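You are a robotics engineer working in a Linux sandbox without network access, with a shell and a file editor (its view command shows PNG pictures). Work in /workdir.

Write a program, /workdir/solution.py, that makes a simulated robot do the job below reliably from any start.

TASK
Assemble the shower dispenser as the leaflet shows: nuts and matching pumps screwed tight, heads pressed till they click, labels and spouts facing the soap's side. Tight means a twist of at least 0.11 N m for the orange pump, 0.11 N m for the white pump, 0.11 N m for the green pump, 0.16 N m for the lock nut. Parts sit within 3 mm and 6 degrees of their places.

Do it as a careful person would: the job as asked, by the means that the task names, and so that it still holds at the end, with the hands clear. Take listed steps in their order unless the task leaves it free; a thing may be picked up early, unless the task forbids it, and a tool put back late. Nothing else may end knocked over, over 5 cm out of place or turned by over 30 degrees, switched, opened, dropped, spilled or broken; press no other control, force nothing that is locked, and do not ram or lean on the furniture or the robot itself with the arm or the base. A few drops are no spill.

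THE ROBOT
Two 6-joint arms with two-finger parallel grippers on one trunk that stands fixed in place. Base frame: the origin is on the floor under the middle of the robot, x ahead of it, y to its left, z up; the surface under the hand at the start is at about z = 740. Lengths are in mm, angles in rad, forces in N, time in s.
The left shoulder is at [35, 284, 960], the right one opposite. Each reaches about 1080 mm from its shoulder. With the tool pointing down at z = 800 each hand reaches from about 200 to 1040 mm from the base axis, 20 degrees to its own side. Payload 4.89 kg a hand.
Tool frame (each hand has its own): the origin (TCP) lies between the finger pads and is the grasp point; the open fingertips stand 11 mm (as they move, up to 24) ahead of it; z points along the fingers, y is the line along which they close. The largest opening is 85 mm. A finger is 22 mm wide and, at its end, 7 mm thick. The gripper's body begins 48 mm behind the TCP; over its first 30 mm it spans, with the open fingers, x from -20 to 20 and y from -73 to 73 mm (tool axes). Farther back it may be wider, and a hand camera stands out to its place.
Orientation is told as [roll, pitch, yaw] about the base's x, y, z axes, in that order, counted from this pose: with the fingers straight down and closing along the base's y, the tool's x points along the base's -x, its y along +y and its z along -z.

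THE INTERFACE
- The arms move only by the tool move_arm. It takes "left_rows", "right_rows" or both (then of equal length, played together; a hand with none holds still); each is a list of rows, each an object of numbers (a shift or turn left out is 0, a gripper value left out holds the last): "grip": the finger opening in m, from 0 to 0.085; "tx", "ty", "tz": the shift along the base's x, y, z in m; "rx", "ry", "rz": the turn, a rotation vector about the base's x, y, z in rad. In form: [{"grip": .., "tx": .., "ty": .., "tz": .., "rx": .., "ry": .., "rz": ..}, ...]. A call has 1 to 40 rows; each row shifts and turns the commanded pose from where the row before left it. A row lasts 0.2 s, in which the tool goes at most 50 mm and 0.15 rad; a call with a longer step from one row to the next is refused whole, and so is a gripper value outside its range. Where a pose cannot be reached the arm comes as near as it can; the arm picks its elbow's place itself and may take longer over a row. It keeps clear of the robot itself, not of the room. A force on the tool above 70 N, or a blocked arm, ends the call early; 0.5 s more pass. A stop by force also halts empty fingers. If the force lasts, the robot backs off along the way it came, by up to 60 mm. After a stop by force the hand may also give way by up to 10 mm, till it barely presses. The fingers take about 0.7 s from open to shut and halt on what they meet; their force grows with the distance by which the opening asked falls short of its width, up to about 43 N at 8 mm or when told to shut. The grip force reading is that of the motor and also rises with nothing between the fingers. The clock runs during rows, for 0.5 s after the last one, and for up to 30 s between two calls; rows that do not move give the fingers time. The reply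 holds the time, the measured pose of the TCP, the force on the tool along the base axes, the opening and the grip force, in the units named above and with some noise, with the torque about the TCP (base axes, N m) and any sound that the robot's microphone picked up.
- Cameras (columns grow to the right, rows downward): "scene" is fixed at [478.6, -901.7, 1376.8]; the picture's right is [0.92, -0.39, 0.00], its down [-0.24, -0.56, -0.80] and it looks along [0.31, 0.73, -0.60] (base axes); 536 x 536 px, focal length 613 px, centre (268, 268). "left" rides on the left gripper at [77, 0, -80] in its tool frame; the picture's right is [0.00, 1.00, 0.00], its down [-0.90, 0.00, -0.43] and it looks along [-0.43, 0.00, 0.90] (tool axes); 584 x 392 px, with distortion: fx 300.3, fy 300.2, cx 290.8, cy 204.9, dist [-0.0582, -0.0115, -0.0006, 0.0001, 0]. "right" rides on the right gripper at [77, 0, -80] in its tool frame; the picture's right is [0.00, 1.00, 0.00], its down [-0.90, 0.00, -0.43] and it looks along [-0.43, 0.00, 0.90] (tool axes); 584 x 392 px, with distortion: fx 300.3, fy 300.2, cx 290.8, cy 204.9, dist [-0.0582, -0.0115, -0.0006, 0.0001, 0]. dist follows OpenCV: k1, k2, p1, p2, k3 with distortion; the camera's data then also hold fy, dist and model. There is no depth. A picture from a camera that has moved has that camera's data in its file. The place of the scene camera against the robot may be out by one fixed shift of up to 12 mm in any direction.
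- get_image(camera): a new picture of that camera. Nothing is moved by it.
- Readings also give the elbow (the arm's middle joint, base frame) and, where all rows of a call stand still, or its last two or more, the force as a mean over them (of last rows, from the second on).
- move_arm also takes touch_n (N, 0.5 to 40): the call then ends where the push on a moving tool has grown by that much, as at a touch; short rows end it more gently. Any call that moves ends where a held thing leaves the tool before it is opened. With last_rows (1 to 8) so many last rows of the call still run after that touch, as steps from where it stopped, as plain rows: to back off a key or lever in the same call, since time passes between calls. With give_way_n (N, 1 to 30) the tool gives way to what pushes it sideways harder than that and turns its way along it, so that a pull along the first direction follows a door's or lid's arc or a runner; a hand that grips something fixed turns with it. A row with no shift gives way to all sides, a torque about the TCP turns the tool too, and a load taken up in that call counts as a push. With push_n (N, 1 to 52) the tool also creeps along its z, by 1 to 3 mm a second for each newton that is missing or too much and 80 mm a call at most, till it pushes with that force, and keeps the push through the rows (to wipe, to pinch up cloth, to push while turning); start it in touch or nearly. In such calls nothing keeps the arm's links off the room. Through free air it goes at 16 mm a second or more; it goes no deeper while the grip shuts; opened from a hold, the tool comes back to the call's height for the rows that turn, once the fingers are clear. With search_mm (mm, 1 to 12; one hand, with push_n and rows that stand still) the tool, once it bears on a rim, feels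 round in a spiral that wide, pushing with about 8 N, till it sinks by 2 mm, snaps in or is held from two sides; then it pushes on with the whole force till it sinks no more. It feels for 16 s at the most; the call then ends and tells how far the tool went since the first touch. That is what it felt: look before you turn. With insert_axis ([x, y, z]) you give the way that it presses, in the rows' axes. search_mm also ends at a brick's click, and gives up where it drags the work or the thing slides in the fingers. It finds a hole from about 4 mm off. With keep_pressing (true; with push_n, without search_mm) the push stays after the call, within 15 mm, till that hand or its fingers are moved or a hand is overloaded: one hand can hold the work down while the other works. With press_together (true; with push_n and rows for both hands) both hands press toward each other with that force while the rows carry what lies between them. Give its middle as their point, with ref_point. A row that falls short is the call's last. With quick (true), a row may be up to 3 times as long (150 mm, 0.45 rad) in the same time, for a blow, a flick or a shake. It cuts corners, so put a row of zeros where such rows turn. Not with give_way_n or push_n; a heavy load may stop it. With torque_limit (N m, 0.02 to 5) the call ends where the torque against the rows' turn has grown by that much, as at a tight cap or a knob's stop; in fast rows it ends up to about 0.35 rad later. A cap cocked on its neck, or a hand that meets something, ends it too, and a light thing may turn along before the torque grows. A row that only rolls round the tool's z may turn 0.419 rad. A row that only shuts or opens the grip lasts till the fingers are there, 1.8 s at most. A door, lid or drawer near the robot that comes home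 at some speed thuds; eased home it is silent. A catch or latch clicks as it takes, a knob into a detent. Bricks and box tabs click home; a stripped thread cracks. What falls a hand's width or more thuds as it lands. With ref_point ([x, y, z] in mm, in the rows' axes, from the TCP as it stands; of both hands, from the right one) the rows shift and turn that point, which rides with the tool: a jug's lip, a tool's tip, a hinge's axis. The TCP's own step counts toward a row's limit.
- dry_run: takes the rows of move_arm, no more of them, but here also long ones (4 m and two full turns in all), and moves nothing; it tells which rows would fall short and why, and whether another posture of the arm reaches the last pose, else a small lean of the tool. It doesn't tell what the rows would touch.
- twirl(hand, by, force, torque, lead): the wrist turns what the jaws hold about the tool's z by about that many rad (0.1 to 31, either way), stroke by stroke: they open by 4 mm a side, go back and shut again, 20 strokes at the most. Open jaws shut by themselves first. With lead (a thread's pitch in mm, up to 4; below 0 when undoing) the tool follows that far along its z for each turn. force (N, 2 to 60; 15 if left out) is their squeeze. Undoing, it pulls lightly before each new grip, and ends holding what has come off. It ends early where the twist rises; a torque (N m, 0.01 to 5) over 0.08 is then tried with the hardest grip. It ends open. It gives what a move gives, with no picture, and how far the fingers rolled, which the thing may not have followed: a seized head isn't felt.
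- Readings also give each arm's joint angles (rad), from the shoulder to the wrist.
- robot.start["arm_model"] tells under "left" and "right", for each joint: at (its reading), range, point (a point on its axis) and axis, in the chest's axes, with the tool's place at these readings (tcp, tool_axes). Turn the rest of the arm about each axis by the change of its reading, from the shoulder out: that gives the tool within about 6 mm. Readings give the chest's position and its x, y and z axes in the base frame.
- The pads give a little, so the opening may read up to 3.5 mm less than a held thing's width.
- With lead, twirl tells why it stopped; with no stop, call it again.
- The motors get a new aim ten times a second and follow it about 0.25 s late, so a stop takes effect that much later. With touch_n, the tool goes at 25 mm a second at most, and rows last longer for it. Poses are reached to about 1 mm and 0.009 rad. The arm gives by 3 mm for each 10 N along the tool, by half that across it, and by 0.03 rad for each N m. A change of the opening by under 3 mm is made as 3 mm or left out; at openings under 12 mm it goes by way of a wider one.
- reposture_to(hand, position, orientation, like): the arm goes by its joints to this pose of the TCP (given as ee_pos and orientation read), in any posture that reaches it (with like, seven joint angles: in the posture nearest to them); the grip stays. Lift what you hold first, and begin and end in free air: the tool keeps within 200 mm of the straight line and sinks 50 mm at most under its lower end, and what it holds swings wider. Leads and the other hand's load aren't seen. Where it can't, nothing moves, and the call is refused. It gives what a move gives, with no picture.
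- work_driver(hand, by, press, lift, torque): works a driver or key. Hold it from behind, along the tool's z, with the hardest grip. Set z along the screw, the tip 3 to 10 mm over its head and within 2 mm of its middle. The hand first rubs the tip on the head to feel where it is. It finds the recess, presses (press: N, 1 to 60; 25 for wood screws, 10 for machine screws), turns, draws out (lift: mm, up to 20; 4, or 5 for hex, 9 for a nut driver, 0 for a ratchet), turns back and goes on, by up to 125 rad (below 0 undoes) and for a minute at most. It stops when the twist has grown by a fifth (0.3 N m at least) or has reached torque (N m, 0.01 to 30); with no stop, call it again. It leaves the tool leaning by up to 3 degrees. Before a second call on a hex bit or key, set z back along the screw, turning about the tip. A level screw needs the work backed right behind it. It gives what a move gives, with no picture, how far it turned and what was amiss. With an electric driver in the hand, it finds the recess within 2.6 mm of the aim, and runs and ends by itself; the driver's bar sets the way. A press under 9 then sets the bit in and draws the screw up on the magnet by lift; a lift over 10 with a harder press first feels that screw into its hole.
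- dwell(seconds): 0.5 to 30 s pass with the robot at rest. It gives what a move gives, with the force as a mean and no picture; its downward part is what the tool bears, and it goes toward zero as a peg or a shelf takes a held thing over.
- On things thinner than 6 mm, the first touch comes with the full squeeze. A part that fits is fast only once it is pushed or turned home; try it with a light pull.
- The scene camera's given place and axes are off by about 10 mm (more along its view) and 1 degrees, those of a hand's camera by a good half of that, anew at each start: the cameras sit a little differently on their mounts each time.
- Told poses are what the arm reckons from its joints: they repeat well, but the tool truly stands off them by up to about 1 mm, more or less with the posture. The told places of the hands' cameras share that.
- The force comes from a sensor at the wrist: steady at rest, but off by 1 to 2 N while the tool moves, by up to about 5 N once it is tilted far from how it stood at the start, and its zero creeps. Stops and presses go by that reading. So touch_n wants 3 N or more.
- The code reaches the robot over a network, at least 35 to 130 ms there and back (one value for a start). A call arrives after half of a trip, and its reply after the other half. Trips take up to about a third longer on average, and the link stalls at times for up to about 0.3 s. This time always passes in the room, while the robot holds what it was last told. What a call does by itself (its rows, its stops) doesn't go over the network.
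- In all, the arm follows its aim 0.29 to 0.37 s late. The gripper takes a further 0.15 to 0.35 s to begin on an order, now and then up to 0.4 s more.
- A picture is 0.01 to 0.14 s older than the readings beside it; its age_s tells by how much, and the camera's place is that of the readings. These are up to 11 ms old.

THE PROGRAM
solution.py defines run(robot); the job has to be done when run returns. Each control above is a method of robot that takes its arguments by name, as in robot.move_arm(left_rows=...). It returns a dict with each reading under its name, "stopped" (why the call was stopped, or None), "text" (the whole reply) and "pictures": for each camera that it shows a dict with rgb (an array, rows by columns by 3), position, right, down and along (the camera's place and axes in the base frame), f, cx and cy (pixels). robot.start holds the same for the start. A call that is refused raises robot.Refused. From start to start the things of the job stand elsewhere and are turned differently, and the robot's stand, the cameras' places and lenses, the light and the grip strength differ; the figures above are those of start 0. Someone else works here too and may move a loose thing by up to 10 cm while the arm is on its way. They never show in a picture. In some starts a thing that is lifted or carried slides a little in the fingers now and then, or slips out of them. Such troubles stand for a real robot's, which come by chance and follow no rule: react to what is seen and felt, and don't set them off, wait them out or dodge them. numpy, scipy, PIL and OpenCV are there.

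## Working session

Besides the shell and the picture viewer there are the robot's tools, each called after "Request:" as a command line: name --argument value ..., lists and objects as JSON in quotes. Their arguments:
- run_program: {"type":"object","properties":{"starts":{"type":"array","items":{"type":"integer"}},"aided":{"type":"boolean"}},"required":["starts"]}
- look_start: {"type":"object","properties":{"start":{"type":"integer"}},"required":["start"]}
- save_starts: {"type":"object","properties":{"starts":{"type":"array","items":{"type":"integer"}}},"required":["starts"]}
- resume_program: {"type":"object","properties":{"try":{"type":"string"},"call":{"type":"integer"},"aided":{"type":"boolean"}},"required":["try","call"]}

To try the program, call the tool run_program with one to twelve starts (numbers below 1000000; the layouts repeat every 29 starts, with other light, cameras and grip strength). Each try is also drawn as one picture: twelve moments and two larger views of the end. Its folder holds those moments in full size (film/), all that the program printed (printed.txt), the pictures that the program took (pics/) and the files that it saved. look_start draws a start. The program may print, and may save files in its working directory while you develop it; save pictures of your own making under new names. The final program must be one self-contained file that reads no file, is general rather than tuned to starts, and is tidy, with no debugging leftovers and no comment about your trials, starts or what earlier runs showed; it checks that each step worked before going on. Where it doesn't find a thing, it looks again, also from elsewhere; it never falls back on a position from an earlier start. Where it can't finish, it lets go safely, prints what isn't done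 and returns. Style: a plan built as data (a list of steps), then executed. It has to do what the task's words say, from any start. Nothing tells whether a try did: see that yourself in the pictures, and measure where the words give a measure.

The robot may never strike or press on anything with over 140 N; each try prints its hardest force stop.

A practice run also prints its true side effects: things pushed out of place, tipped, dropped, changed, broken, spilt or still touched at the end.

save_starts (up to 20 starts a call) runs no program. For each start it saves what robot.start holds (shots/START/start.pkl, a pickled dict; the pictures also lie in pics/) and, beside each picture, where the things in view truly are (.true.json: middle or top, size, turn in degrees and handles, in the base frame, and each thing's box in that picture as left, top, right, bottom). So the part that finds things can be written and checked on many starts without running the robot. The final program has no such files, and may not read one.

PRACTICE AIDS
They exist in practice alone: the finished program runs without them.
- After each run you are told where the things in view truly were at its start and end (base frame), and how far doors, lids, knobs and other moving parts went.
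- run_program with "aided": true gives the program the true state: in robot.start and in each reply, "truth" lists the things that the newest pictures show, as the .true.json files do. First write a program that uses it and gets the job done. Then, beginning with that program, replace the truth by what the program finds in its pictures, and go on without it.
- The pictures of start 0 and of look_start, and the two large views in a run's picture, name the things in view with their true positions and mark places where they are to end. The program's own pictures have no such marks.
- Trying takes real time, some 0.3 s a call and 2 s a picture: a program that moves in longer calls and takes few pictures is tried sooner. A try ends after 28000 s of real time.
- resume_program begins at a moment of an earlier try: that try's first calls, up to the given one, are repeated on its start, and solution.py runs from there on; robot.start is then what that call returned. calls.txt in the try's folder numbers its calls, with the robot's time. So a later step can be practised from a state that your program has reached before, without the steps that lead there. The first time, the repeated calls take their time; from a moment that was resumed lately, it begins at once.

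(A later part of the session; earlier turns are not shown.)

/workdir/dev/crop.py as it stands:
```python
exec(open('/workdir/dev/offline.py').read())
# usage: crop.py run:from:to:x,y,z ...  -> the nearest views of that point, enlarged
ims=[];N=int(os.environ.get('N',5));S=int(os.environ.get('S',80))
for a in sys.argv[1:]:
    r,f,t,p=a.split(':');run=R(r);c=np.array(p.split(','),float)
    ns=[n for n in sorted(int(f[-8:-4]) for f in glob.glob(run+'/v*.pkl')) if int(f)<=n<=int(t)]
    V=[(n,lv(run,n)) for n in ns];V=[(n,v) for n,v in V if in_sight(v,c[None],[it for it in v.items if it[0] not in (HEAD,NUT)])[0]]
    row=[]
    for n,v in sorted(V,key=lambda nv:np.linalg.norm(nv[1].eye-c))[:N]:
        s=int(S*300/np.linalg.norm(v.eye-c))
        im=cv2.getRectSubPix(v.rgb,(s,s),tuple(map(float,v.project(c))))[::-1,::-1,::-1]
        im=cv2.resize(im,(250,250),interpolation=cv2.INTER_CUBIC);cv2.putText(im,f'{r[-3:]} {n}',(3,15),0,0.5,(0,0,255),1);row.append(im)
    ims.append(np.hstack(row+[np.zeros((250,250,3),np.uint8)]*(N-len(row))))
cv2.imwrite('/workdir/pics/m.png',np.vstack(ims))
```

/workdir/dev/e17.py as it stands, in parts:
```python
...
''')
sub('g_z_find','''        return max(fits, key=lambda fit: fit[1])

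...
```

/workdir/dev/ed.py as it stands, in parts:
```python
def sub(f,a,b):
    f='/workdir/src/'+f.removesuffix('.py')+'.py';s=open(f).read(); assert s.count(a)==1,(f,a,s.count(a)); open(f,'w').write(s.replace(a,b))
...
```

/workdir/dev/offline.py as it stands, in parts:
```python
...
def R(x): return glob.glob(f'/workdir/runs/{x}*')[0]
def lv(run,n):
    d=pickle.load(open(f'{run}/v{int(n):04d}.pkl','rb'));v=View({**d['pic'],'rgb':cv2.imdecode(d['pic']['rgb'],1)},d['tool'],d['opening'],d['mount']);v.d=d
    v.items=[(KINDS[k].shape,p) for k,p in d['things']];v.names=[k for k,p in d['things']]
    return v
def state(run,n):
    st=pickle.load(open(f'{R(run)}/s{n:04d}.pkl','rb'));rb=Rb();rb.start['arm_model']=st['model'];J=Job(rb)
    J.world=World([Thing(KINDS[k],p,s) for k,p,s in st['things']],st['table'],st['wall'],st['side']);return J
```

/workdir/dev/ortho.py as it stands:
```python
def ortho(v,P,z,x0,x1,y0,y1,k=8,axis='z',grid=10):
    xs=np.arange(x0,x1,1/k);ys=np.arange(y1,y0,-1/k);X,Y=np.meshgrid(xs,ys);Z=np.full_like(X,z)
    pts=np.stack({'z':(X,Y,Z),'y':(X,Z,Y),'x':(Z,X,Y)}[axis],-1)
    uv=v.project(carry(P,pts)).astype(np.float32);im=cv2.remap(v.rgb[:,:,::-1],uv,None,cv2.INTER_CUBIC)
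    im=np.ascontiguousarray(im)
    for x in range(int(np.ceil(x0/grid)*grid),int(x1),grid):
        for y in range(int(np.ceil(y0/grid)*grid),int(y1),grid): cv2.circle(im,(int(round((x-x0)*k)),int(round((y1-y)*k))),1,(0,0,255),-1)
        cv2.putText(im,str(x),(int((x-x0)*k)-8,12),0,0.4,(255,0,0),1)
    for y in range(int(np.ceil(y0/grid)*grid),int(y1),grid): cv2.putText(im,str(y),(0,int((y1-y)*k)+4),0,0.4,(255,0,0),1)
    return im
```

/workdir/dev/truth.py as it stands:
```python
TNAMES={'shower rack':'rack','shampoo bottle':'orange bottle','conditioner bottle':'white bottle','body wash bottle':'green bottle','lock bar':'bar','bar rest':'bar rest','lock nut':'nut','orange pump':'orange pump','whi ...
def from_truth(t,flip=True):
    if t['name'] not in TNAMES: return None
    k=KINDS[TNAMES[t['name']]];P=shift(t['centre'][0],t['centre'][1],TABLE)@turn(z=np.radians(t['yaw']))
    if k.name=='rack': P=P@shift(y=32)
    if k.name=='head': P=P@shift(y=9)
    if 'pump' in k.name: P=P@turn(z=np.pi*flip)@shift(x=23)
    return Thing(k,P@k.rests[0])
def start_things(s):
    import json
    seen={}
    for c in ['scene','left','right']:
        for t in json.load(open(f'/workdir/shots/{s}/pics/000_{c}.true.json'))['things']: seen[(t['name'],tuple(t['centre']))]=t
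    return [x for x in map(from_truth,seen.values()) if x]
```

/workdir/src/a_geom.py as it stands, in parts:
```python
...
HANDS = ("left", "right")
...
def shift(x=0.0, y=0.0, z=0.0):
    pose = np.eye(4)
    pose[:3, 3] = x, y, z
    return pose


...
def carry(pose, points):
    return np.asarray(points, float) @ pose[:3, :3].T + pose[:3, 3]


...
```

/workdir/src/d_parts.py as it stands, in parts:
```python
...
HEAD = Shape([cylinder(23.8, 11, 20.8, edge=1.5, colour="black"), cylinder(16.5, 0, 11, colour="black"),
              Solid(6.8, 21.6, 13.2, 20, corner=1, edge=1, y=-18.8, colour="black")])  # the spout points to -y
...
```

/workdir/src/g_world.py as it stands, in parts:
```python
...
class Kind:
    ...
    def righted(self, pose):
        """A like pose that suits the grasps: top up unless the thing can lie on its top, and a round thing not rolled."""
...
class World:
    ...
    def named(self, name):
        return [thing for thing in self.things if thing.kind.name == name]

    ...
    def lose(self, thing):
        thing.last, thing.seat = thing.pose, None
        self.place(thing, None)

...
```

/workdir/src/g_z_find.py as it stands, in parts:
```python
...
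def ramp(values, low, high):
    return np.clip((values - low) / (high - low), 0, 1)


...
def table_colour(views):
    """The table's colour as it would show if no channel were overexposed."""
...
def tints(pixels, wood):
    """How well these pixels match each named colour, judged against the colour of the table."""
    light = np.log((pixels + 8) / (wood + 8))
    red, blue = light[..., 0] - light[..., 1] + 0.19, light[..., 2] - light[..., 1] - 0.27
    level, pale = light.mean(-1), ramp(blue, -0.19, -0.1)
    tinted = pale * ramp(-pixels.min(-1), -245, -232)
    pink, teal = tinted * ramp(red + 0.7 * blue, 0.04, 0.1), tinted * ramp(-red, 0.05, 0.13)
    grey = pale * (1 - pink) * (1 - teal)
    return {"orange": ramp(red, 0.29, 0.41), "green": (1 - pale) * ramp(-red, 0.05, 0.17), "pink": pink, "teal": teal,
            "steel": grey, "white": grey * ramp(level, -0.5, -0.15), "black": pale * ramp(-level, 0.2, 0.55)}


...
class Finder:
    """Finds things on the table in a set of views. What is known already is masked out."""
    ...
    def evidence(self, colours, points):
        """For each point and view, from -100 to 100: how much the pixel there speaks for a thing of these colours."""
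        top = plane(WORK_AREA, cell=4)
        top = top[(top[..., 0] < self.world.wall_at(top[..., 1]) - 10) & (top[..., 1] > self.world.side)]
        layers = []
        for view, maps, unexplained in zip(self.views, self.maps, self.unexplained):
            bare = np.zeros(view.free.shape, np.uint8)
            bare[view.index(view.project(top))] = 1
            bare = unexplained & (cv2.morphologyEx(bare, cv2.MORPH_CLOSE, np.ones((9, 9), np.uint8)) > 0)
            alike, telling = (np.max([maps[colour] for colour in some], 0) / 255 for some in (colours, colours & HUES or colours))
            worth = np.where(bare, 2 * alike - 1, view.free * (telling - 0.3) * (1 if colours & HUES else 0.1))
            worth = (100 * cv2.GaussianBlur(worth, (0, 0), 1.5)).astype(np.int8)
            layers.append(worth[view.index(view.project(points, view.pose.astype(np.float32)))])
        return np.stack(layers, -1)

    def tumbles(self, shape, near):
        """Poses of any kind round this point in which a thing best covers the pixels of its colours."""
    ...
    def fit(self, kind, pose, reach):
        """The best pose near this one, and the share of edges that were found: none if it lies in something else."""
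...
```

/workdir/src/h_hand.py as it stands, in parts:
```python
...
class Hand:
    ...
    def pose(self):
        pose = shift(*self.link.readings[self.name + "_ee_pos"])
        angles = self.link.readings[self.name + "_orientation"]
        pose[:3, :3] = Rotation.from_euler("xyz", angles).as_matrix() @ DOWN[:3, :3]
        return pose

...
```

```bash
cd /workdir; export OMP_NUM_THREADS=1 OPENBLAS_NUM_THREADS=1; N=6 S=110 python dev/crop.py 042_start251:365:416:707,-26,749 042_start251:424:476:707,-26,749 042_start251:365:423:764,-122,773; grep "head" runs/042_start251/log.txt | awk -F'[][ ]' '$2>=400 && $2<=480' | cut -c1-200 | head -40; cat dev/offline.py
```

```text
[416 1390s]   guess head [698. -30. 740.] 0.31 0.45
[416 1390s]   guess head [702. -28. 740.] 0.3 0.37
[416 1390s]   guess head [698. -28. 762.] 0.3 0.54
[416 1390s]   guess head [699. -30. 740.] 0.3 0.39
[416 1390s]   guess head [699. -30. 740.] 0.3 0.4
[416 1390s]   guess head [699. -30. 740.] 0.3 0.37
[416 1390s]   guess head [699. -31. 740.] 0.29 0.35
[416 1390s]   guess head [701. -35. 758.] 0.29 0.0
[416 1390s]   guess head [701. -28. 763.] 0.28 0.43
[416 1390s]   guess head [701. -28. 763.] 0.28 0.39
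[416 1390s]   guess head [702. -33. 757.] 0.28 0.0
[416 1390s]   guess head [698. -29. 762.] 0.27 0.43
[416 1390s]   tumble head [ 764. -122.  773.] [ 0.08  0.55 -0.83] 0.74 [0.54, 0.15]
[416 1390s] found head (array([ 764. , -122.2,  772.9]), -167)
[416 1390s] take head left tilts 0.73 1.04 width 16.5 to [649. -57. 920.]
[420 1423s] measure head 2 [ 0.22  4.7  -1.03] [-0.14  0.09  0.04] 0.58
[423 1428s] gripped head 6.4 [0.2 0.6 0.8] [-0.14  0.11 -0.52]
[476 1528s]   guess head [699. -27. 740.] 0.31 0.46
[476 1528s]   guess head [700. -29. 740.] 0.31 0.41
[476 1528s]   guess head [701. -29. 740.] 0.3 0.44
[476 1528s]   guess head [701. -30. 740.] 0.3 0.48
[476 1528s]   guess head [700. -29. 740.] 0.3 0.39
[476 1528s]   guess head [699. -28. 763.] 0.3 0.57
[476 1528s]   guess head [703. -32. 761.] 0.3 0.5
[476 1528s]   guess head [699. -27. 740.] 0.3 0.39
[476 1528s]   guess head [702. -32. 760.] 0.29 0.5
[476 1528s]   guess head [701. -25. 757.] 0.28 0.0
[476 1528s]   guess head [702. -31. 762.] 0.28 0.48
[476 1528s]   guess head [702. -32. 761.] 0.28 0.48
[476 1528s]   tumble head [ 768. -145.  738.] [0.06 0.06 1.  ] 0.76 [0.57, 0.67]
[476 1528s] found head (array([ 768.5, -145.5,  738.2]), 180)
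exec(open('/workdir/dev/common.py').read());exec(src(*'abcdefghijklm'))
exec(open('/workdir/dev/ortho.py').read());exec(open('/workdir/dev/truth.py').read())
np.set_printoptions(suppress=True,linewidth=170,precision=2)
class Rb:
    def __init__(s,n=0): s.start=pickle.load(open(f'/workdir/shots/{n}/start.pkl','rb'))
def survey_data(run):
    d=pickle.load(open(run+'/data.pkl','rb'));V=[]
    cache=run+'/mounts.pkl';M=pickle.load(open(cache,'rb')) if os.path.exists(cache) else {}
    for h in HANDS:
        ss=[s for s in d['store'] if s['hand']==h]
        vs=[View({**s['pic'],'rgb':cv2.imdecode(s['pic']['rgb'],1)},s['tool'],s['opening'],np.eye(4)) for s in ss]
        if h not in M: M[h]=calibrate(vs)
        for v in vs: v.remount(M[h]);v.hand=h
        w=table_colour(vs)
        for v in vs: v.wood=w
        V+=vs
    pickle.dump(M,open(cache,'wb'))
    T=d['things'];return V,list(T.values() if isinstance(T,dict) else T)
def saved_world(run):
    st=pickle.load(open(run+'/world.pkl','rb'))
    W=World([Thing(KINDS[k],p,s) for k,p,s in st['things']],st['table'],st['wall'])
    b=W.named('bar')[0];W.things.append(Thing(KINDS['bar rest'],shift(*b.pose[:2,3],TABLE)@turn(z=yaw_of(b.pose))))
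    return W
def R(x): return glob.glob(f'/workdir/runs/{x}*')[0]
def lv(run,n):
    d=pickle.load(open(f'{run}/v{int(n):04d}.pkl','rb'));v=View({**d['pic'],'rgb':cv2.imdecode(d['pic']['rgb'],1)},d['tool'],d['opening'],d['mount']);v.d=d
    v.items=[(KINDS[k].shape,p) for k,p in d['things']];v.names=[k for k,p in d['things']]
    return v
def state(run,n):
    st=pickle.load(open(f'{R(run)}/s{n:04d}.pkl','rb'));rb=Rb();rb.start['arm_model']=st['model'];J=Job(rb)
    J.world=World([Thing(KINDS[k],p,s) for k,p,s in st['things']],st['table'],st['wall'],st['side']);return J
```

View /workdir/pics/m.png

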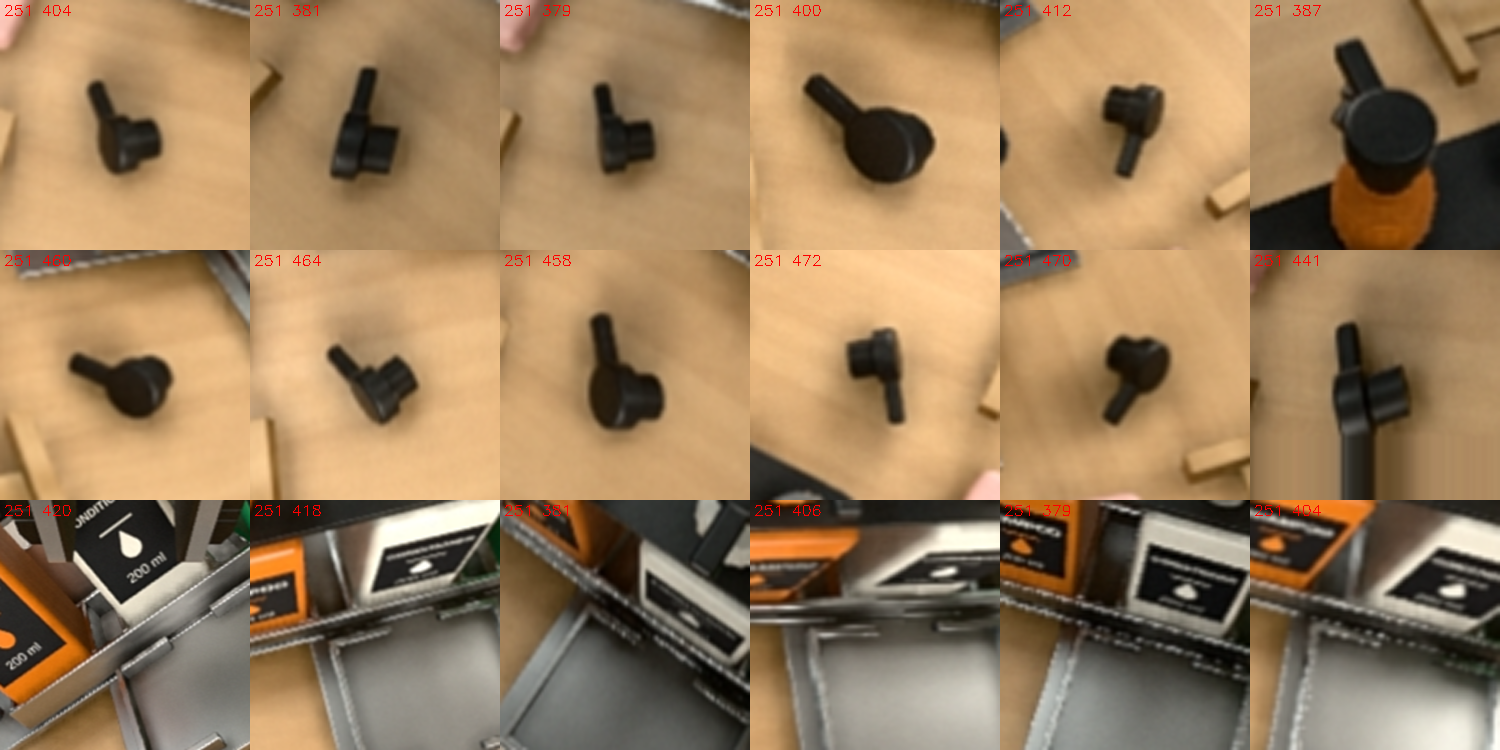

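```bash
cd /workdir; f(){ echo "--- $1"; grep -v "guess\|verify" runs/042_start$1/log.txt | awk -F'[][ ]' -v a=$2 -v b=$3 '($2>=a && $2<=b) || /^Mishap/' | cut -c1-330; }; f 253 478 581 | head -40; f 256 240 262; f 256 310 345; f 257 478 490; f 257 535 560; f 260 412 490
```

```text
--- 253
[480 1675s]   seen soap [-1.42  0.24 -0.5 ] [-0.    0.04  0.  ] 0.94 apart 1.57 SLID
[482 1682s]   seen soap [-1.78  0.14 -0.06] [-0.    0.04  0.  ] 0.87 apart 1.55 SLID
[484 1686s] feel stopped in row 8 (left hand): the force on the tool changed  [ 0.07 -0.31  4.36] [ 2.2 -0.7  1.7]
[486 1689s] take soap left tilts 0.28 0.28 width 60.8 to [729.  36. 750.]
[490 1700s] measure soap 2 [-0.8  1.7  0. ] [ 0.  0. -0.] 0.77
[492 1704s] feel None [ 0.05 -0.1   0.37] [ 1.6 -0.2  0.7]
[493 1706s] gripped soap 61.9 [ 1.5 -0.3  1.2] [ 0.08 -0.23 -0.09]
[497 1713s]   seen soap [ 0.89  0.12 -0.89] [-0.    0.01  0.  ] 0.95 apart 0.17 
[499 1718s]   seen soap [ 0.57  0.1  -0.81] [ 0.    0.01 -0.  ] 0.95 apart 0.14 
[499 1718s] measure rack 2 [1.39 0.2  0.  ] [0. 0. 0.] 0.85
[501 1723s] feel stopped in row 10 (left hand): the force on the tool changed [-0.08 -0.03  7.  ] [2.4 0.  2.8]
[501 1723s] lowered [-0.15  0.04  4.  ]
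[506 1729s] measure rack 2 [-1.25  0.05  0.  ] [ 0.  0. -0.] 0.84
[506 1729s] inspect soap 2 [-0.81  2.26 -0.  ] [0.   0.   0.01] 1.0 tipped 0.001
Mishap: the soap does not sit right
[558 1830s] take soap left tilts 0.42 0.42 width 60.8 to [729.  36. 750.]
[562 1844s] measure rack 2 [ 0.46 -0.53  0.  ] [0. 0. 0.] 0.77
[564 1848s] feel None [-0.2   0.05  0.42] [2.2 0.5 2.2]
[565 1849s] gripped soap 61.9 [2.  0.9 2.5] [ 0.06  0.05 -0.6 ]
[569 1856s]   seen soap [ 1.24  0.17 -1.33] [-0.    0.01 -0.  ] 0.94 apart 0.38 
[571 1861s]   seen soap [ 1.04  0.2  -1.21] [ 0.    0.01 -0.  ] 0.9 apart 0.31 
[571 1861s] measure rack 2 [0.21 0.06 0.  ] [ 0.  0. -0.] 0.84
[573 1866s] feel stopped in row 10 (left hand): the force on the tool changed [0.36 0.08 2.8 ] [2.3 0.4 2.6]
[573 1866s] lowered [ 0.35  0.11 -0.2 ]
[578 1872s] measure rack 2 [-0.43 -0.11  0.  ] [0. 0. 0.] 0.82
[578 1872s] inspect soap 2 [-0.53  0.82 -0.  ] [0. 0. 0.] 1.0 tipped 0.0
--- 256
[241 954s] feel stopped in row 28 (right hand): the force on the tool change [-0.06 -0.34 18.26] [2.9 0.1 0.9]
[241 954s] lowered [-0.13 -0.44 15.26]
[247 967s] measure rack 2 [-2.4 -0.2  0. ] [ 0.  0. -0.] 0.84
[249 971s] feel None [-0.23  0.14 -0.39] [ 0.2 -0.4  0.1]
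[250 973s] gripped white pump 28.1 [ 0.1 -0.3  0.2] [0.06 0.27 0.19]
[251 974s] feel stopped in row 3 (right hand): the force on the tool changed [-0.23  0.24  8.81] [ 0.4 -0.1  0.7]
[252 1039s] twirl {'hand': 'right', 'by': 28.28812223272233, 'force': 15, 'torque': 0.16, 'lead': 3.6} -> [793.8, 34.0, 903.4] [0.014, 0.0, -2.185] 42.0 {'fingers rolled': 18.151, 'strokes': 7}
[252 1039s] twirled 20.06
[253 1102s] twirl {'hand': 'right', 'by': 31.0, 'force': 15, 'torque': 0.16, 'lead': 3.6} -> [794.5, 34.5, 901.2] [-0.002, -0.009, -2.194] 41.7 {'fingers rolled': 15.708, 'strokes': 6}
[253 1102s] twirled 17.86
[254 1156s] twirl {'hand': 'right', 'by': 31.0, 'force': 15, 'torque': 0.16, 'lead': 3.6} -> [794.4, 34.5, 900.7] [-0.005, -0.003, 0.951] 13.9 {'fingers rolled': 9.425, 'strokes': 4, 'stopped': 'the grip shut on nothing'}
[254 1156s] twirled 17.36
[259 1163s] measure rack 2 [-0.14 -0.06  0.  ] [ 0.  0. -0.] 0.87
[259 1163s] inspect white pump 2 [0.72 0.61 0.  ] [0. 0. 0.] 0.83 tipped 0.003
Mishap: the white pump is not screwed tight
Mishap: the green pump is not where it was
--- 256
Mishap: the white pump is not screwed tight
[312 1266s] measure rack 2 [ 0.29 -0.05  0.  ] [0. 0. 0.] 0.9
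[314 1270s] feel None [-0.24 -0.12  0.36] [ 0.7  0.3 -1. ]
[315 1271s] gripped white pump 28.4 [ 0.8  2.8 -0.5] [ 0.24  0.38 -0.46]
[316 1273s] feel stopped in row 3 (left hand): the force on the tool changed  [-0.24  0.38  9.46] [ 1.4  1.4 -1. ]
[317 1298s] twirl {'hand': 'left', 'by': 6.0, 'force': 15, 'torque': 0.16, 'lead': 3.6} -> [794.8, 34.8, 879.1] [0.0, -0.004, -0.061] 42.3 {'fingers rolled': 3.107, 'strokes': 4, 'stopped': 'the twist at the wrist rose to the torque asked for'}
[317 1298s] twirled -1.24
[322 1305s] measure rack 2 [-0.29  0.01  0.  ] [ 0.  0. -0.] 0.9
[322 1305s] inspect white pump 2 [ 0.1  -0.62  0.  ] [0. 0. 0.] 0.88 tipped 0.001
[322 1305s] ===== screw screw the green pump at x = 72 mm of the rack
[322 1305s] take green pump left tilts 0.02 0.0 width 17.8 to [690. 138. 754.]
[326 1317s] measure green pump 2 [ 2.34 -0.41 -1.76] [ 0.02 -0.   -0.  ] 0.92
[328 1320s] feel None [-0.43 -0.07  0.2 ] [ 0.6  1.3 -0.5]
[329 1322s] gripped green pump 18.0 [ 0.3  1.1 -0.2] [-0.42  0.12 -0.3 ]
[334 1334s]   seen green pump [ 0.53 -0.04 -0.41] [-0.  0.  0.] 0.87 apart 0.15 
[336 1338s] feel stopped in row 8 (left hand): the force on the tool changed  [-0.2  -0.19  3.8 ] [ 0.7  1.4 -0.1]
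[338 1341s] take green pump left tilts 0.79 0.79 width 28.4 to [795. -37. 866.]
[342 1351s] measure green pump 2 [-0.76 -0.6  -1.48] [ 0.   -0.    0.03] 0.13
Mishap: the green pump is not where it was
--- 257
[480 1609s] measure rack 2 [-0.65 -0.26  0.  ] [ 0.    0.   -0.01] 0.79
[480 1609s] inspect head 2 [-0.41  0.3   0.  ] [0. 0. 0.] 0.96 tipped 0.018
[480 1609s] ===== lay lay the dish at x = 0 mm of the rack
[480 1609s] take dish left tilts 0.28 0.28 width 74.2 to [742. -97. 746.]
[485 1628s] measure dish 2 [0.18 0.26 0.  ] [ 0.  0. -0.] 0.91
[487 1632s] feel None [-0.62  0.36  0.13] [ 0.5 -1.3  0.9]
[488 1633s] gripped dish 64.4 [ 0.2 -0.6  0.8] [ 0.49  0.56 -0.17]
Mishap: the fingers missed the dish
--- 257
Mishap: the fingers missed the dish
[540 1731s]   tumble dish [817. 206. 742.] [-0.01 -0.03  1.  ] 0.75 [0.69, 0.07]
[540 1731s] found dish (array([816.5, 206.2, 741.8]), -61)
[540 1731s] take dish left tilts 0.3 0.28 width 74.2 to [742. -97. 746.]
[544 1755s] measure dish 2 [ 0.3  -0.02 -0.93] [-0.01 -0.02  0.  ] 0.83
[546 1759s] feel None [ 0.62 -0.21 -0.11] [ 0.1 -1.3  0.5]
[547 1760s] gripped dish 75.3 [-0.1 -1.3  1.3] [-0.56 -0.53 -0.03]
[551 1769s]   seen dish [-1.43  0.11  2.19] [-0. -0. -0.] 0.77 apart 0.53 
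[553 1774s]   seen dish [-0.07 -0.13  0.36] [ 0.    0.01 -0.  ] 0.91 apart 0.21 
[553 1774s] measure rack 2 [ 1.24 -0.32  0.  ] [0. 0. 0.] 0.89
[555 1778s] feel stopped in row 10 (left hand): the force on the tool changed [-0.28  0.18  4.85] [ 0.1 -1.6  1.1]
[555 1778s] lowered [-0.32  0.08  1.85]
[560 1784s] measure rack 2 [-1.28 -0.16  0.  ] [0. 0. 0.] 0.85
[560 1784s] inspect dish 2 [-0.17  0.41  0.  ] [ 0.    0.   -0.01] 0.85 tipped 0.011
[560 1784s] ===== lay lay the soap at x = 0 mm of the rack
[560 1784s] take soap left tilts 0.28 0.28 width 60.8 to [742. -98. 750.]
--- 260
[412 1468s]   seen soap [ 0.27 -0.02  0.68] [0.   0.01 0.  ] 0.94 apart 0.52 
[414 1472s] feel stopped in row 8 (right hand): the force on the tool changed [0.57 0.46 3.3 ] [-1.6 -1.7  0.5]
[416 1476s] take soap left tilts 0.28 0.28 width 60.8 to [728. -65. 750.]
[421 1497s] measure soap 2 [ 0.13 -0.87  0.  ] [ 0.  0. -0.] 0.69
[423 1501s] feel None [-0.17  0.25 -0.13] [ 0.9 -0.1  0.6]
[424 1502s] gripped soap 51.6 [0.9 0.  0.5] [ 0.03  0.63 -0.08]
Mishap: the fingers missed the soap
[476 1603s]   tumble soap [722.  81. 740.] [0.04 0.03 1.  ] 0.81 [0.74, 0.11]
[476 1603s] found soap (array([722.3,  81.1, 739.8]), -1)
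[476 1603s] take soap left tilts 0.32 0.28 width 60.8 to [727. -65. 750.]
[480 1622s] measure soap 2 [0.43 1.39 0.86] [ 0.09 -0.04 -0.  ] 0.83
[482 1626s] feel None [ 0.35 -0.12 -0.15] [0.7 0.4 0.4]
[483 1627s] gripped soap 62.0 [0.2 0.1 0.8] [0.02 0.25 0.15]
[487 1635s]   seen soap [ 1.46 -0.21 -0.52] [ 0.   -0.04  0.  ] 0.96 apart 1.07 SLID
Mishap: there is no clear path
[489 1643s]   seen soap [ 1.8  -0.22 -1.01] [ 0.   -0.03  0.  ] 0.99 apart 0.96 
```

```bash
cd /workdir; cat dev/x39.py; echo ------; cat dev/x40.py; echo -----; cat dev/dry.py; echo ----; cat dev/ed.py; cat dev/both.sh; echo; cat dev/x18.py
```

```text
exec(open('/workdir/dev/offline.py').read())
def note(*w):
    if os.environ.get('V'): print('   ',*w)
for name in sys.argv[1:]:
    t0=time.time();run=R(name);sn=min(int(f[-8:-4]) for f in glob.glob(run+'/s*.pkl'))
    ref=state(name,sn).world;ns=sorted(int(f[-8:-4]) for f in glob.glob(run+'/v*.pkl'))
    V=[lv(run,n) for n in ns if n<=sn][:24]
    st=pickle.load(open(run+f'/s{sn:04d}.pkl','rb'))
    for h,m in zip(HANDS,st['mounts']):
        own=[v for v in V if v.d['hand']==h];w=table_colour(own)
        for v in own: v.wood=w;v.remount(m)
    J=Job(Rb(int(name.split('start')[1])%29));tours=[]
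    J.tour=lambda:(tours.append(1),list(V))[1];J.look_at=lambda *a:[];J.survey();out=[]
    for t in J.world.things:
        if t.pose is None: out.append(t.kind.name+' LOST');continue
        g=min(ref.named(t.kind.name),key=lambda x:distance(x.pose,t.pose));k=t.kind
        a=abs(wrap(np.linalg.norm(rotation_between(g.pose,t.pose))*k.turns))/k.turns
        if distance(g.pose,t.pose)>1.5 or a>0.1 and k.turns<6: out.append(f'{k.name} off {distance(g.pose,t.pose):.1f} {a:.2f} z{t.pose[2,2]:.1f}')
    print(name,f'{time.time()-t0:.0f}s tours {len(tours)}',out,flush=True)
------
exec(open('/workdir/dev/x37.py').read().replace("__name__=='__main__'","False"))
def settle(job,t):
    pass
_pin=pinches
def pinches(*a):
    t0=time.time();g=_pin(*a);LOG.append(f'[PINCH {len(g)} {time.time()-t0:.1f}s]');return g
_take=Handler.take
def take(self,thing,way):
    if thing.kind not in KINDS.values(): LOG.append(f"(w{way.grasp.width} c{way.grasp.cost:.1f} tilts {np.degrees([tilts_of(thing.pose@way.grasp.pose),tilts_of(way.goal@way.grasp.pose)]).round()} goalz {way.goal[:3,2]})")
    _take(self,thing,way)
Handler.take=take
def finish(job,only=None):
    for step in PLAN:
        if step.action!='draw' and not job.world.at(step.part,step.seat) and (only is None or only(step)):
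            for k in range(4):
                try: getattr(job,step.action)(step);break
                except Failed as f:
                    LOG.append(f'<{f}>')
                    lost=[t for t in job.world.things if t.pose is None]
                    if not lost or k==3: LOG.append('FAILED');return False
                    for t in lost:
                        p=levelled(t.last,t.kind.shape.middle);p=levelled(p,t.kind.shape.middle);t.pose=t.kind.righted(shift(z=TABLE-carry(p,t.kind.shape.points)[:,2].min())@p)
    return True
def world_at(name,n):
    run=R(name);sn=max(s for s in (int(f[-8:-4]) for f in glob.glob(run+'/s*.pkl')) if s<=n)
    J=state(name,sn);W=J.world;known=list(lv(run,max(s for s in (int(f[-8:-4]) for f in glob.glob(run+'/v*.pkl')) if s<=n)).d['things'])
    for t in sorted(W.things,key=lambda t:min([distance(p,t.pose) for k,p in known if k==t.kind.name],default=999)):
        m=[i for i,(k,p) in enumerate(known) if k==t.kind.name]
        t.pose=known.pop(min(m,key=lambda i:distance(known[i][1],t.pose)))[1]
    return J
if __name__=='__main__' and not globals().get('INNER'):
  for name,n,part in (('039_start245',270,'bar'),('039_start248',480,'head')):
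    t0=time.time();job=world_at(name,n);LOG.clear();finish(job,lambda s:s.part==part)
    print(name,n,f'{time.time()-t0:.0f}s',' '.join(LOG),flush=True)
-----
exec(open('/workdir/dev/offline.py').read())
LOG=[]
def note(*w):
    if os.environ.get('V'): print(*w)
    if w[0]=='take': LOG.append(f"{w[1].replace('orange','o').replace('white','w').replace('green','g').replace(' bottle','B').replace(' pump','P')}:{w[2][0]}")
    if w[0]=='pull' and w[1]: LOG.append(f'PULL{w[1]}')
def setpose(h,P):
    h.link.readings[h.name+'_ee_pos']=P[:3,3].copy();h.link.readings[h.name+'_orientation']=Rotation.from_matrix(P[:3,:3]@DOWN[:3,:3].T).as_euler('xyz')
def rows(self,rows,**o):
    for r in rows:
        assert np.linalg.norm([r.get(k,0) for k in('tx','ty','tz')])<0.05 and np.linalg.norm([r.get(k,0) for k in('rx','ry','rz')])<0.15,r
        if 'grip' in r: self.link.readings[self.name+'_gripper_width']=r['grip']*1000+(10 if len(rows)==1 and sys._getframe(2).f_code.co_name=='shut_on' else 0)
    if not self.arm.joints(self.aim)[1][0]: LOG.append('UNREACH')
    setpose(self,self.aim);return {'stopped':None,'heard':'snap'}
Hand.rows=rows
Hand.look=lambda s:None
Load.seen=lambda s,v,g:(g,1.0)
Lookout.measure=lambda *a:None
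fit_edges=lambda s,p,*a:(p,1.0)
label_evidence=lambda *a:np.ones(4)
def twirl(self,*a):
    P=[self.aim@turn(z=t) for t in np.arange(0,6.28,0.2)];th=[t for t in job.world.placed() if t.seat is not None or t is job.world.rack]
    g=job.world.gaps(self.spheres(P,self.opening+8)[0],*th).min()
    if g<10: LOG.append(f'TWIRL{g:.0f}')
    return "torque"
Hand.twirl=twirl
_la=Lookout.look_at
def la(s,*a):
    r=_la(s,*a)
    if not r: LOG.append('NOVIEW')
    return r
Lookout.look_at=la
for r in sys.argv[1:]:
    t0=time.time();run_=R(r);n=int(run_.split('start')[-1])%29;job=Job(Rb(n));job.world=saved_world(run_);job.world.side=job.world.rack.pose[1,3]-533;LOG.clear()
    try:
        job.make_room();LOG.append('|')
        for step in PLAN: getattr(job,step.action)(step)
        for h in job.hands: job.park(h)
    except Failed as f:
        LOG.append(f'FAILED {f}')
        if os.environ.get('V'): raise
    print(n,f'{time.time()-t0:.0f}s',' '.join(LOG),flush=True)
----
def sub(f,a,b):
    f='/workdir/src/'+f.removesuffix('.py')+'.py';s=open(f).read(); assert s.count(a)==1,(f,a,s.count(a)); open(f,'w').write(s.replace(a,b))
def cut(f,a,z,b):
    """replace from marker a up to (not including) marker z"""
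    f='/workdir/src/'+f.removesuffix('.py')+'.py';s=open(f).read(); assert s.count(a)==1,(f,a,s.count(a)); i=s.index(a);j=s.index(z,i+1) if z else len(s); open(f,'w').write(s[:i]+b+s[j:])
#!/bin/bash
export OMP_NUM_THREADS=1 OPENBLAS_NUM_THREADS=1; cd /workdir
python $1 030_start31{5,6} 029_start30{0,1,2,3,4,5,6,7} > /tmp/a.txt 2>&1 &  python $1 030_start32{1,3} 029_start308 029_start31{0,1} 027_start1{75,83,89,96} > /tmp/b.txt 2>&1; wait; cat /tmp/a.txt /tmp/b.txt

exec(open('/workdir/dev/fall.py').read().replace("__name__=='__main__'","False"))
def note(*w):
    if os.environ.get('V') or w[0] in('found','  tumble'): print('   ',*w)
for name in sys.argv[1:]:
    t0=time.time();J,V,t=case(name);c=np.array(CASES[name][1],float);W=J.world
    t.last=shift(*c[:2]+(50,-40),850);J.tour=lambda:list(V);J.look_at=lambda *a:[]
    J.survey()
    print(name[-3:],t.kind.name,f'{time.time()-t0:.0f}s',*(('err',(t.middle-c).round(),'axis',t.pose[:3,2]) if t.pose is not None else ['LOST']),flush=True)
    pickle.dump(dict(things=[(t.kind.name,t.pose,t.seat) for t in W.things],table=W.table,wall=W.wall,side=W.side,model=Rb(int(name[-3:])%29).start['arm_model']),open(R(name)+'/s9999.pkl','wb'))
```

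```bash
cd /workdir; export OMP_NUM_THREADS=1 OPENBLAS_NUM_THREADS=1; cat > dev/x42.py <<'E'
exec(open('/workdir/dev/offline.py').read())
def note(*w): print('   ',*w)
def lost_case(name,n0,n1,part):
    run=R(name);sn=max(s for s in (int(f[-8:-4]) for f in glob.glob(run+'/s*.pkl')) if s<=n0)
    J=state(name,sn);W=J.world
    V=[lv(run,n) for n in sorted(int(f[-8:-4]) for f in glob.glob(run+'/v*.pkl')) if n0<n<=n1]
    for h in HANDS:
        own=[v for v in V if v.d['hand']==h];w=table_colour(own)
        for v in own: v.wood=w
    return J,V
if __name__=='__main__':
    J,V=lost_case('042_start251',364,416,'head');W=J.world
    t=[t for t in W.named('head') if t.seat is None][0];W.lose(t);t.last=shift(649.8,-57.3,825)
    F=Finder(V,W)
    for p in F.tumbles(HEAD,t.last[:3,3]):
        q,s=F.fit(t.kind,F.fit(t.kind,t.kind.righted(p),5.0)[0],2.0)
        print(carry(p,HEAD.middle).round(),p[:3,2].round(2),'->',carry(q,HEAD.middle).round(),q[:3,2].round(2),q[:3,1].round(2),round(s,2))
E
python dev/x42.py
```

```text
[771. 151. 766.] [-0.24 -0.05 -0.97] -> [767. 149. 764.] [-0.15  0.01 -0.99] [ 0.1  -1.   -0.02] 0.0
[781. 137. 764.] [ 0.   -0.01 -1.  ] -> [781. 133. 764.] [-0.08 -0.02 -1.  ] [-0.84  0.54  0.06] 0.0
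[782. 143. 765.] [-0.06  0.18 -0.98] -> [781. 136. 764.] [ 0.04  0.1  -0.99] [-0.99  0.11 -0.03] 0.0
[783. 141. 767.] [ 0.12  0.19 -0.97] -> [781. 132. 767.] [ 0.12 -0.12 -0.98] [-0.98  0.15 -0.14] 0.5
[774. 146. 762.] [0.17 0.6  0.78] -> [765. 140. 759.] [0.17 0.68 0.72] [ 0.63 -0.63  0.45] 0.51
[780. 153. 763.] [-0.91  0.36  0.19] -> [778. 150. 761.] [-0.88  0.37  0.3 ] [-0.32 -0.92  0.2 ] 0.49
[781. 149. 764.] [-0.82  0.58 -0.  ] -> [777. 152. 761.] [-0.81  0.56  0.15] [-0.52 -0.82  0.25] 0.42
[775. 140. 765.] [-0.13  0.11 -0.99] -> [768. 146. 765.] [ 0.1   0.13 -0.99] [0.36 0.92 0.16] 0.4
[780. 140. 761.] [-0.61 -0.69  0.4 ] -> [779. 140. 763.] [-0.63 -0.77  0.13] [-0.72  0.64  0.28] 0.46
[788. 148. 762.] [-0.56  0.74  0.38] -> [781. 142. 761.] [-0.63  0.58  0.52] [-0.59 -0.79  0.17] 0.41
[785. 140. 763.] [-0.19  0.92  0.34] -> [785. 138. 761.] [-0.02  0.93  0.37] [-1.   -0.04  0.04] 0.0
[781. 135. 765.] [0.36 0.86 0.37] -> [780. 134. 764.] [0.45 0.87 0.21] [-0.87  0.48 -0.1 ] 0.45
[ 768. -119.  748.] [-0.43 -0.53  0.73] -> [ 768. -118.  748.] [-0.34 -0.58  0.74] [-0.15  0.81  0.57] 0.67
[781. 137. 766.] [-0.47  0.07 -0.88] -> [774. 138. 767.] [-0.6   0.08 -0.8 ] [-0.23  0.93  0.27] 0.41
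```

```bash
cd /workdir; export OMP_NUM_THREADS=1 OPENBLAS_NUM_THREADS=1; cat > /tmp/t.py <<'E'
exec(open('/workdir/dev/x42.py').read().replace("__name__=='__main__'","False"))
J,V=lost_case('042_start251',364,416,'head');W=J.world
print([(t.kind.name,t.pose[:3,3].round()) for t in W.things])
t=[t for t in W.named('head') if t.seat is None][0];W.lose(t);t.last=shift(649.8,-57.3,825)
F=Finder(V,W)
P=np.array([[707,-26,749],[701,-28,751],[781,140,764],[768,-119,748.]],np.float32)
print(F.evidence({'black'},P))
ims=[]
for v,m,u in list(zip(V,F.maps,F.unexplained))[12:18]:
    ims.append(np.hstack([v.rgb[...,::-1],np.dstack([m['black'],m['black'],np.maximum(m['black'],(~u*120).astype(np.uint8))])]))
cv2.imwrite('/workdir/pics/m.png',np.vstack([np.hstack(ims[i:i+2]) for i in (0,2,4)])[::1,::1])
E
python /tmp/t.py
```

```text
[('rack', array([ 800., -144.,  740.])), ('bar', array([ 800., -145.,  846.])), ('orange bottle', array([799., -72., 746.])), ('green bottle', array([ 799., -216.,  746.])), ('white bottle', array([ 800., -143.,  746.])), ('dish', array([796., 146., 740.])), ('soap', array([749.,  59., 740.])), ('holder', array([ 698., -424.,  740.])), ('head', array([871.,  43., 740.])), ('head', array([801., -72., 884.])), ('head', array([ 800., -144.,  884.])), ('orange pump', array([801., -72., 866.])), ('green pump', array([ 799., -216.,  866.])), ('nut', array([ 800., -270.,  851.])), ('nut', array([801., -18., 851.])), ('white pump', array([ 800., -144.,  866.])), ('bar rest', array([671.,  57., 740.]))]
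[[-30   0 -30  44 -47 -48 -94 -63 -64   6   0   0 -30 -30   0 -87 -91  -5 -30 -95 -94 -99 -98 -80]
 [-30   0 -30  94  93  87  73  88  90   6   0   0 -30 -30   0 -93 -10  96 -30 -33 -44  -5 -93  35]
 [  0   0  -1   2   1  -2   0   2   4   6   6   0   1   1  -2   1   0  -3  -3   4   6   6   7   6]
 [  6   6   5   6   5   5   0   5   3   7  -2   0   0 -30   0   0   1   4   1   4   4  -1  -2  -2]]
```

View /workdir/pics/m.png

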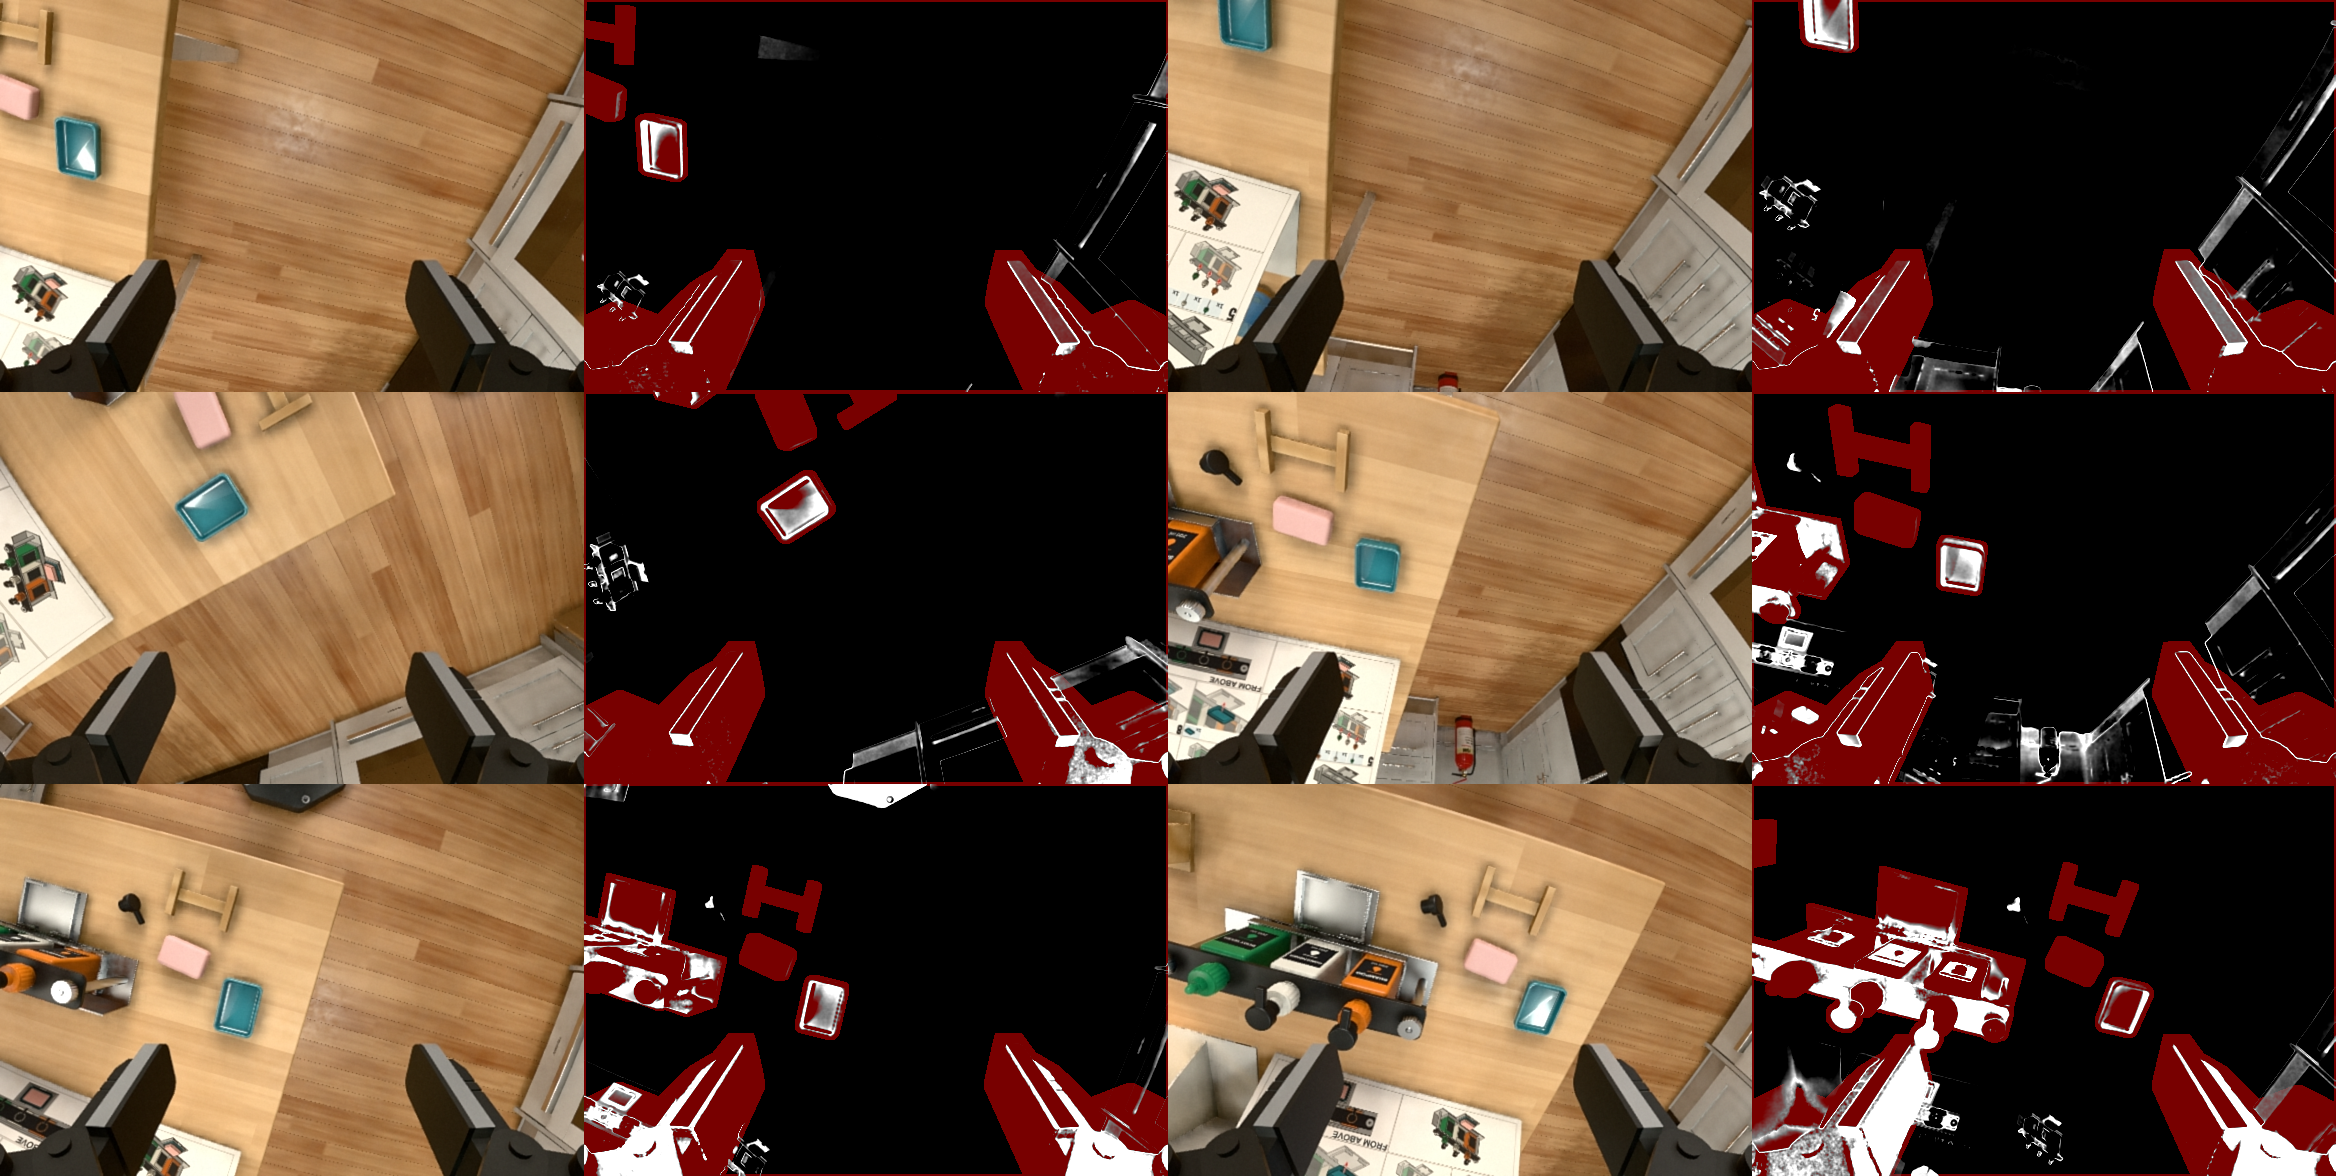

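```bash
cd /workdir; export OMP_NUM_THREADS=1 OPENBLAS_NUM_THREADS=1; python - <<'E'
exec(open('dev/ed.py').read())
sub('g_z_find','''    grey = pale * (1 - pink) * (1 - teal)
''','''    grey, dark = pale * (1 - pink) * (1 - teal), ramp(-light.max(-1), 0.8, 1.2)
''')
sub('g_z_find','''"black": pale * ramp(-level, 0.2, 0.55)}''','''
            "black": np.maximum(dark, pale * ramp(-level, 0.2, 0.55))}''')
sub('g_z_find','''grey * ramp(level, -0.5, -0.15), 
''','''grey * ramp(level, -0.5, -0.15),
''')
sub('g_z_find','''            worth = (100 * cv2.GaussianBlur(worth, (0, 0), 1.5)).astype(np.int8)''','''            worth = (100 * view.free * cv2.GaussianBlur(worth, (0, 0), 1.5)).astype(np.int8)''')
E
python dev/x42.py; python /tmp/t.py | tail -4
```

```text
[705. -23. 752.] [-0.    0.01 -1.  ] -> [706. -22. 753.] [-0.06  0.01 -1.  ] [-0.71 -0.7   0.03] 0.55
[704. -22. 750.] [ 0.06 -0.04  1.  ] -> [705. -22. 742.] [ 0.15 -0.06  0.99] [-0.7  -0.71  0.06] 0.0
[704. -21. 747.] [0.57 0.16 0.81] -> [704. -22. 746.] [ 0.57 -0.02  0.82] [-0.59 -0.71  0.39] 0.0
[702. -31. 757.] [-0.22  0.94  0.26] -> [701. -32. 760.] [-0.44  0.85  0.3 ] [-0.16  0.26 -0.95] 0.8
[704. -30. 757.] [-0.44  0.85  0.29] -> [705. -30. 759.] [-0.42  0.85  0.32] [-0.52  0.06 -0.85] 0.75
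[701. -35. 753.] [-0.08 -0.06 -0.99] -> [701. -37. 753.] [ 0.   -0.05 -1.  ] [-0.08  0.99 -0.05] 0.4
[701. -21. 751.] [-0.07 -0.07 -1.  ] -> [702. -24. 750.] [-0.22  0.2  -0.96] [-0.33 -0.94 -0.12] 0.0
[700. -32. 758.] [-0.05  0.91  0.41] -> [699. -33. 760.] [-0.45  0.84  0.3 ] [ 0.12  0.39 -0.91] 0.82
[702. -21. 750.] [ 0.06 -0.03  1.  ] -> [701. -21. 749.] [ 0.14 -0.14  0.98] [-0.43 -0.9  -0.07] 0.0
[695. -35. 751.] [ 0.03  0.16 -0.99] -> [696. -36. 753.] [-0.03  0.02 -1.  ] [ 0.55  0.84 -0.  ] 0.41
[702. -23. 757.] [-0.41 -0.87  0.27] -> [700. -25. 759.] [-0.4  -0.89  0.21] [ 0.01 -0.23 -0.97] 0.42
[695. -31. 751.] [ 0.09  0.06 -0.99] -> [692. -34. 751.] [ 0.11  0.14 -0.98] [0.83 0.53 0.17] 0.41
[694. -27. 751.] [ 0.04  0.06 -1.  ] -> [692. -30. 750.] [-0.05  0.43 -0.9 ] [ 0.99 -0.06 -0.08] 0.0
[697. -21. 752.] [-0.05 -0.16 -0.99] -> [693. -23. 751.] [-0.13 -0.13 -0.98] [ 0.62 -0.79  0.02] 0.45
[[  0   0   0  74 -16  28  -1  29  35   6   6   0   0   0   0  99  82  88   0  81  76  68  87  86]
 [  0   0   0  99  98  98  99  96  98   6   6   0   0   0   0  99  99  99   0  99  99  99  99  94]
 [  0   0   0   2   1  -2   0   2   6   6   6   0   1   0  -2   1   0  -3  -3   4   6   6   7   6]
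 [  6   6   5   6   5   6   6   5   3   7  -1   0   0   0   0   0   6   5   6   6   5   6   5  -2]]
```

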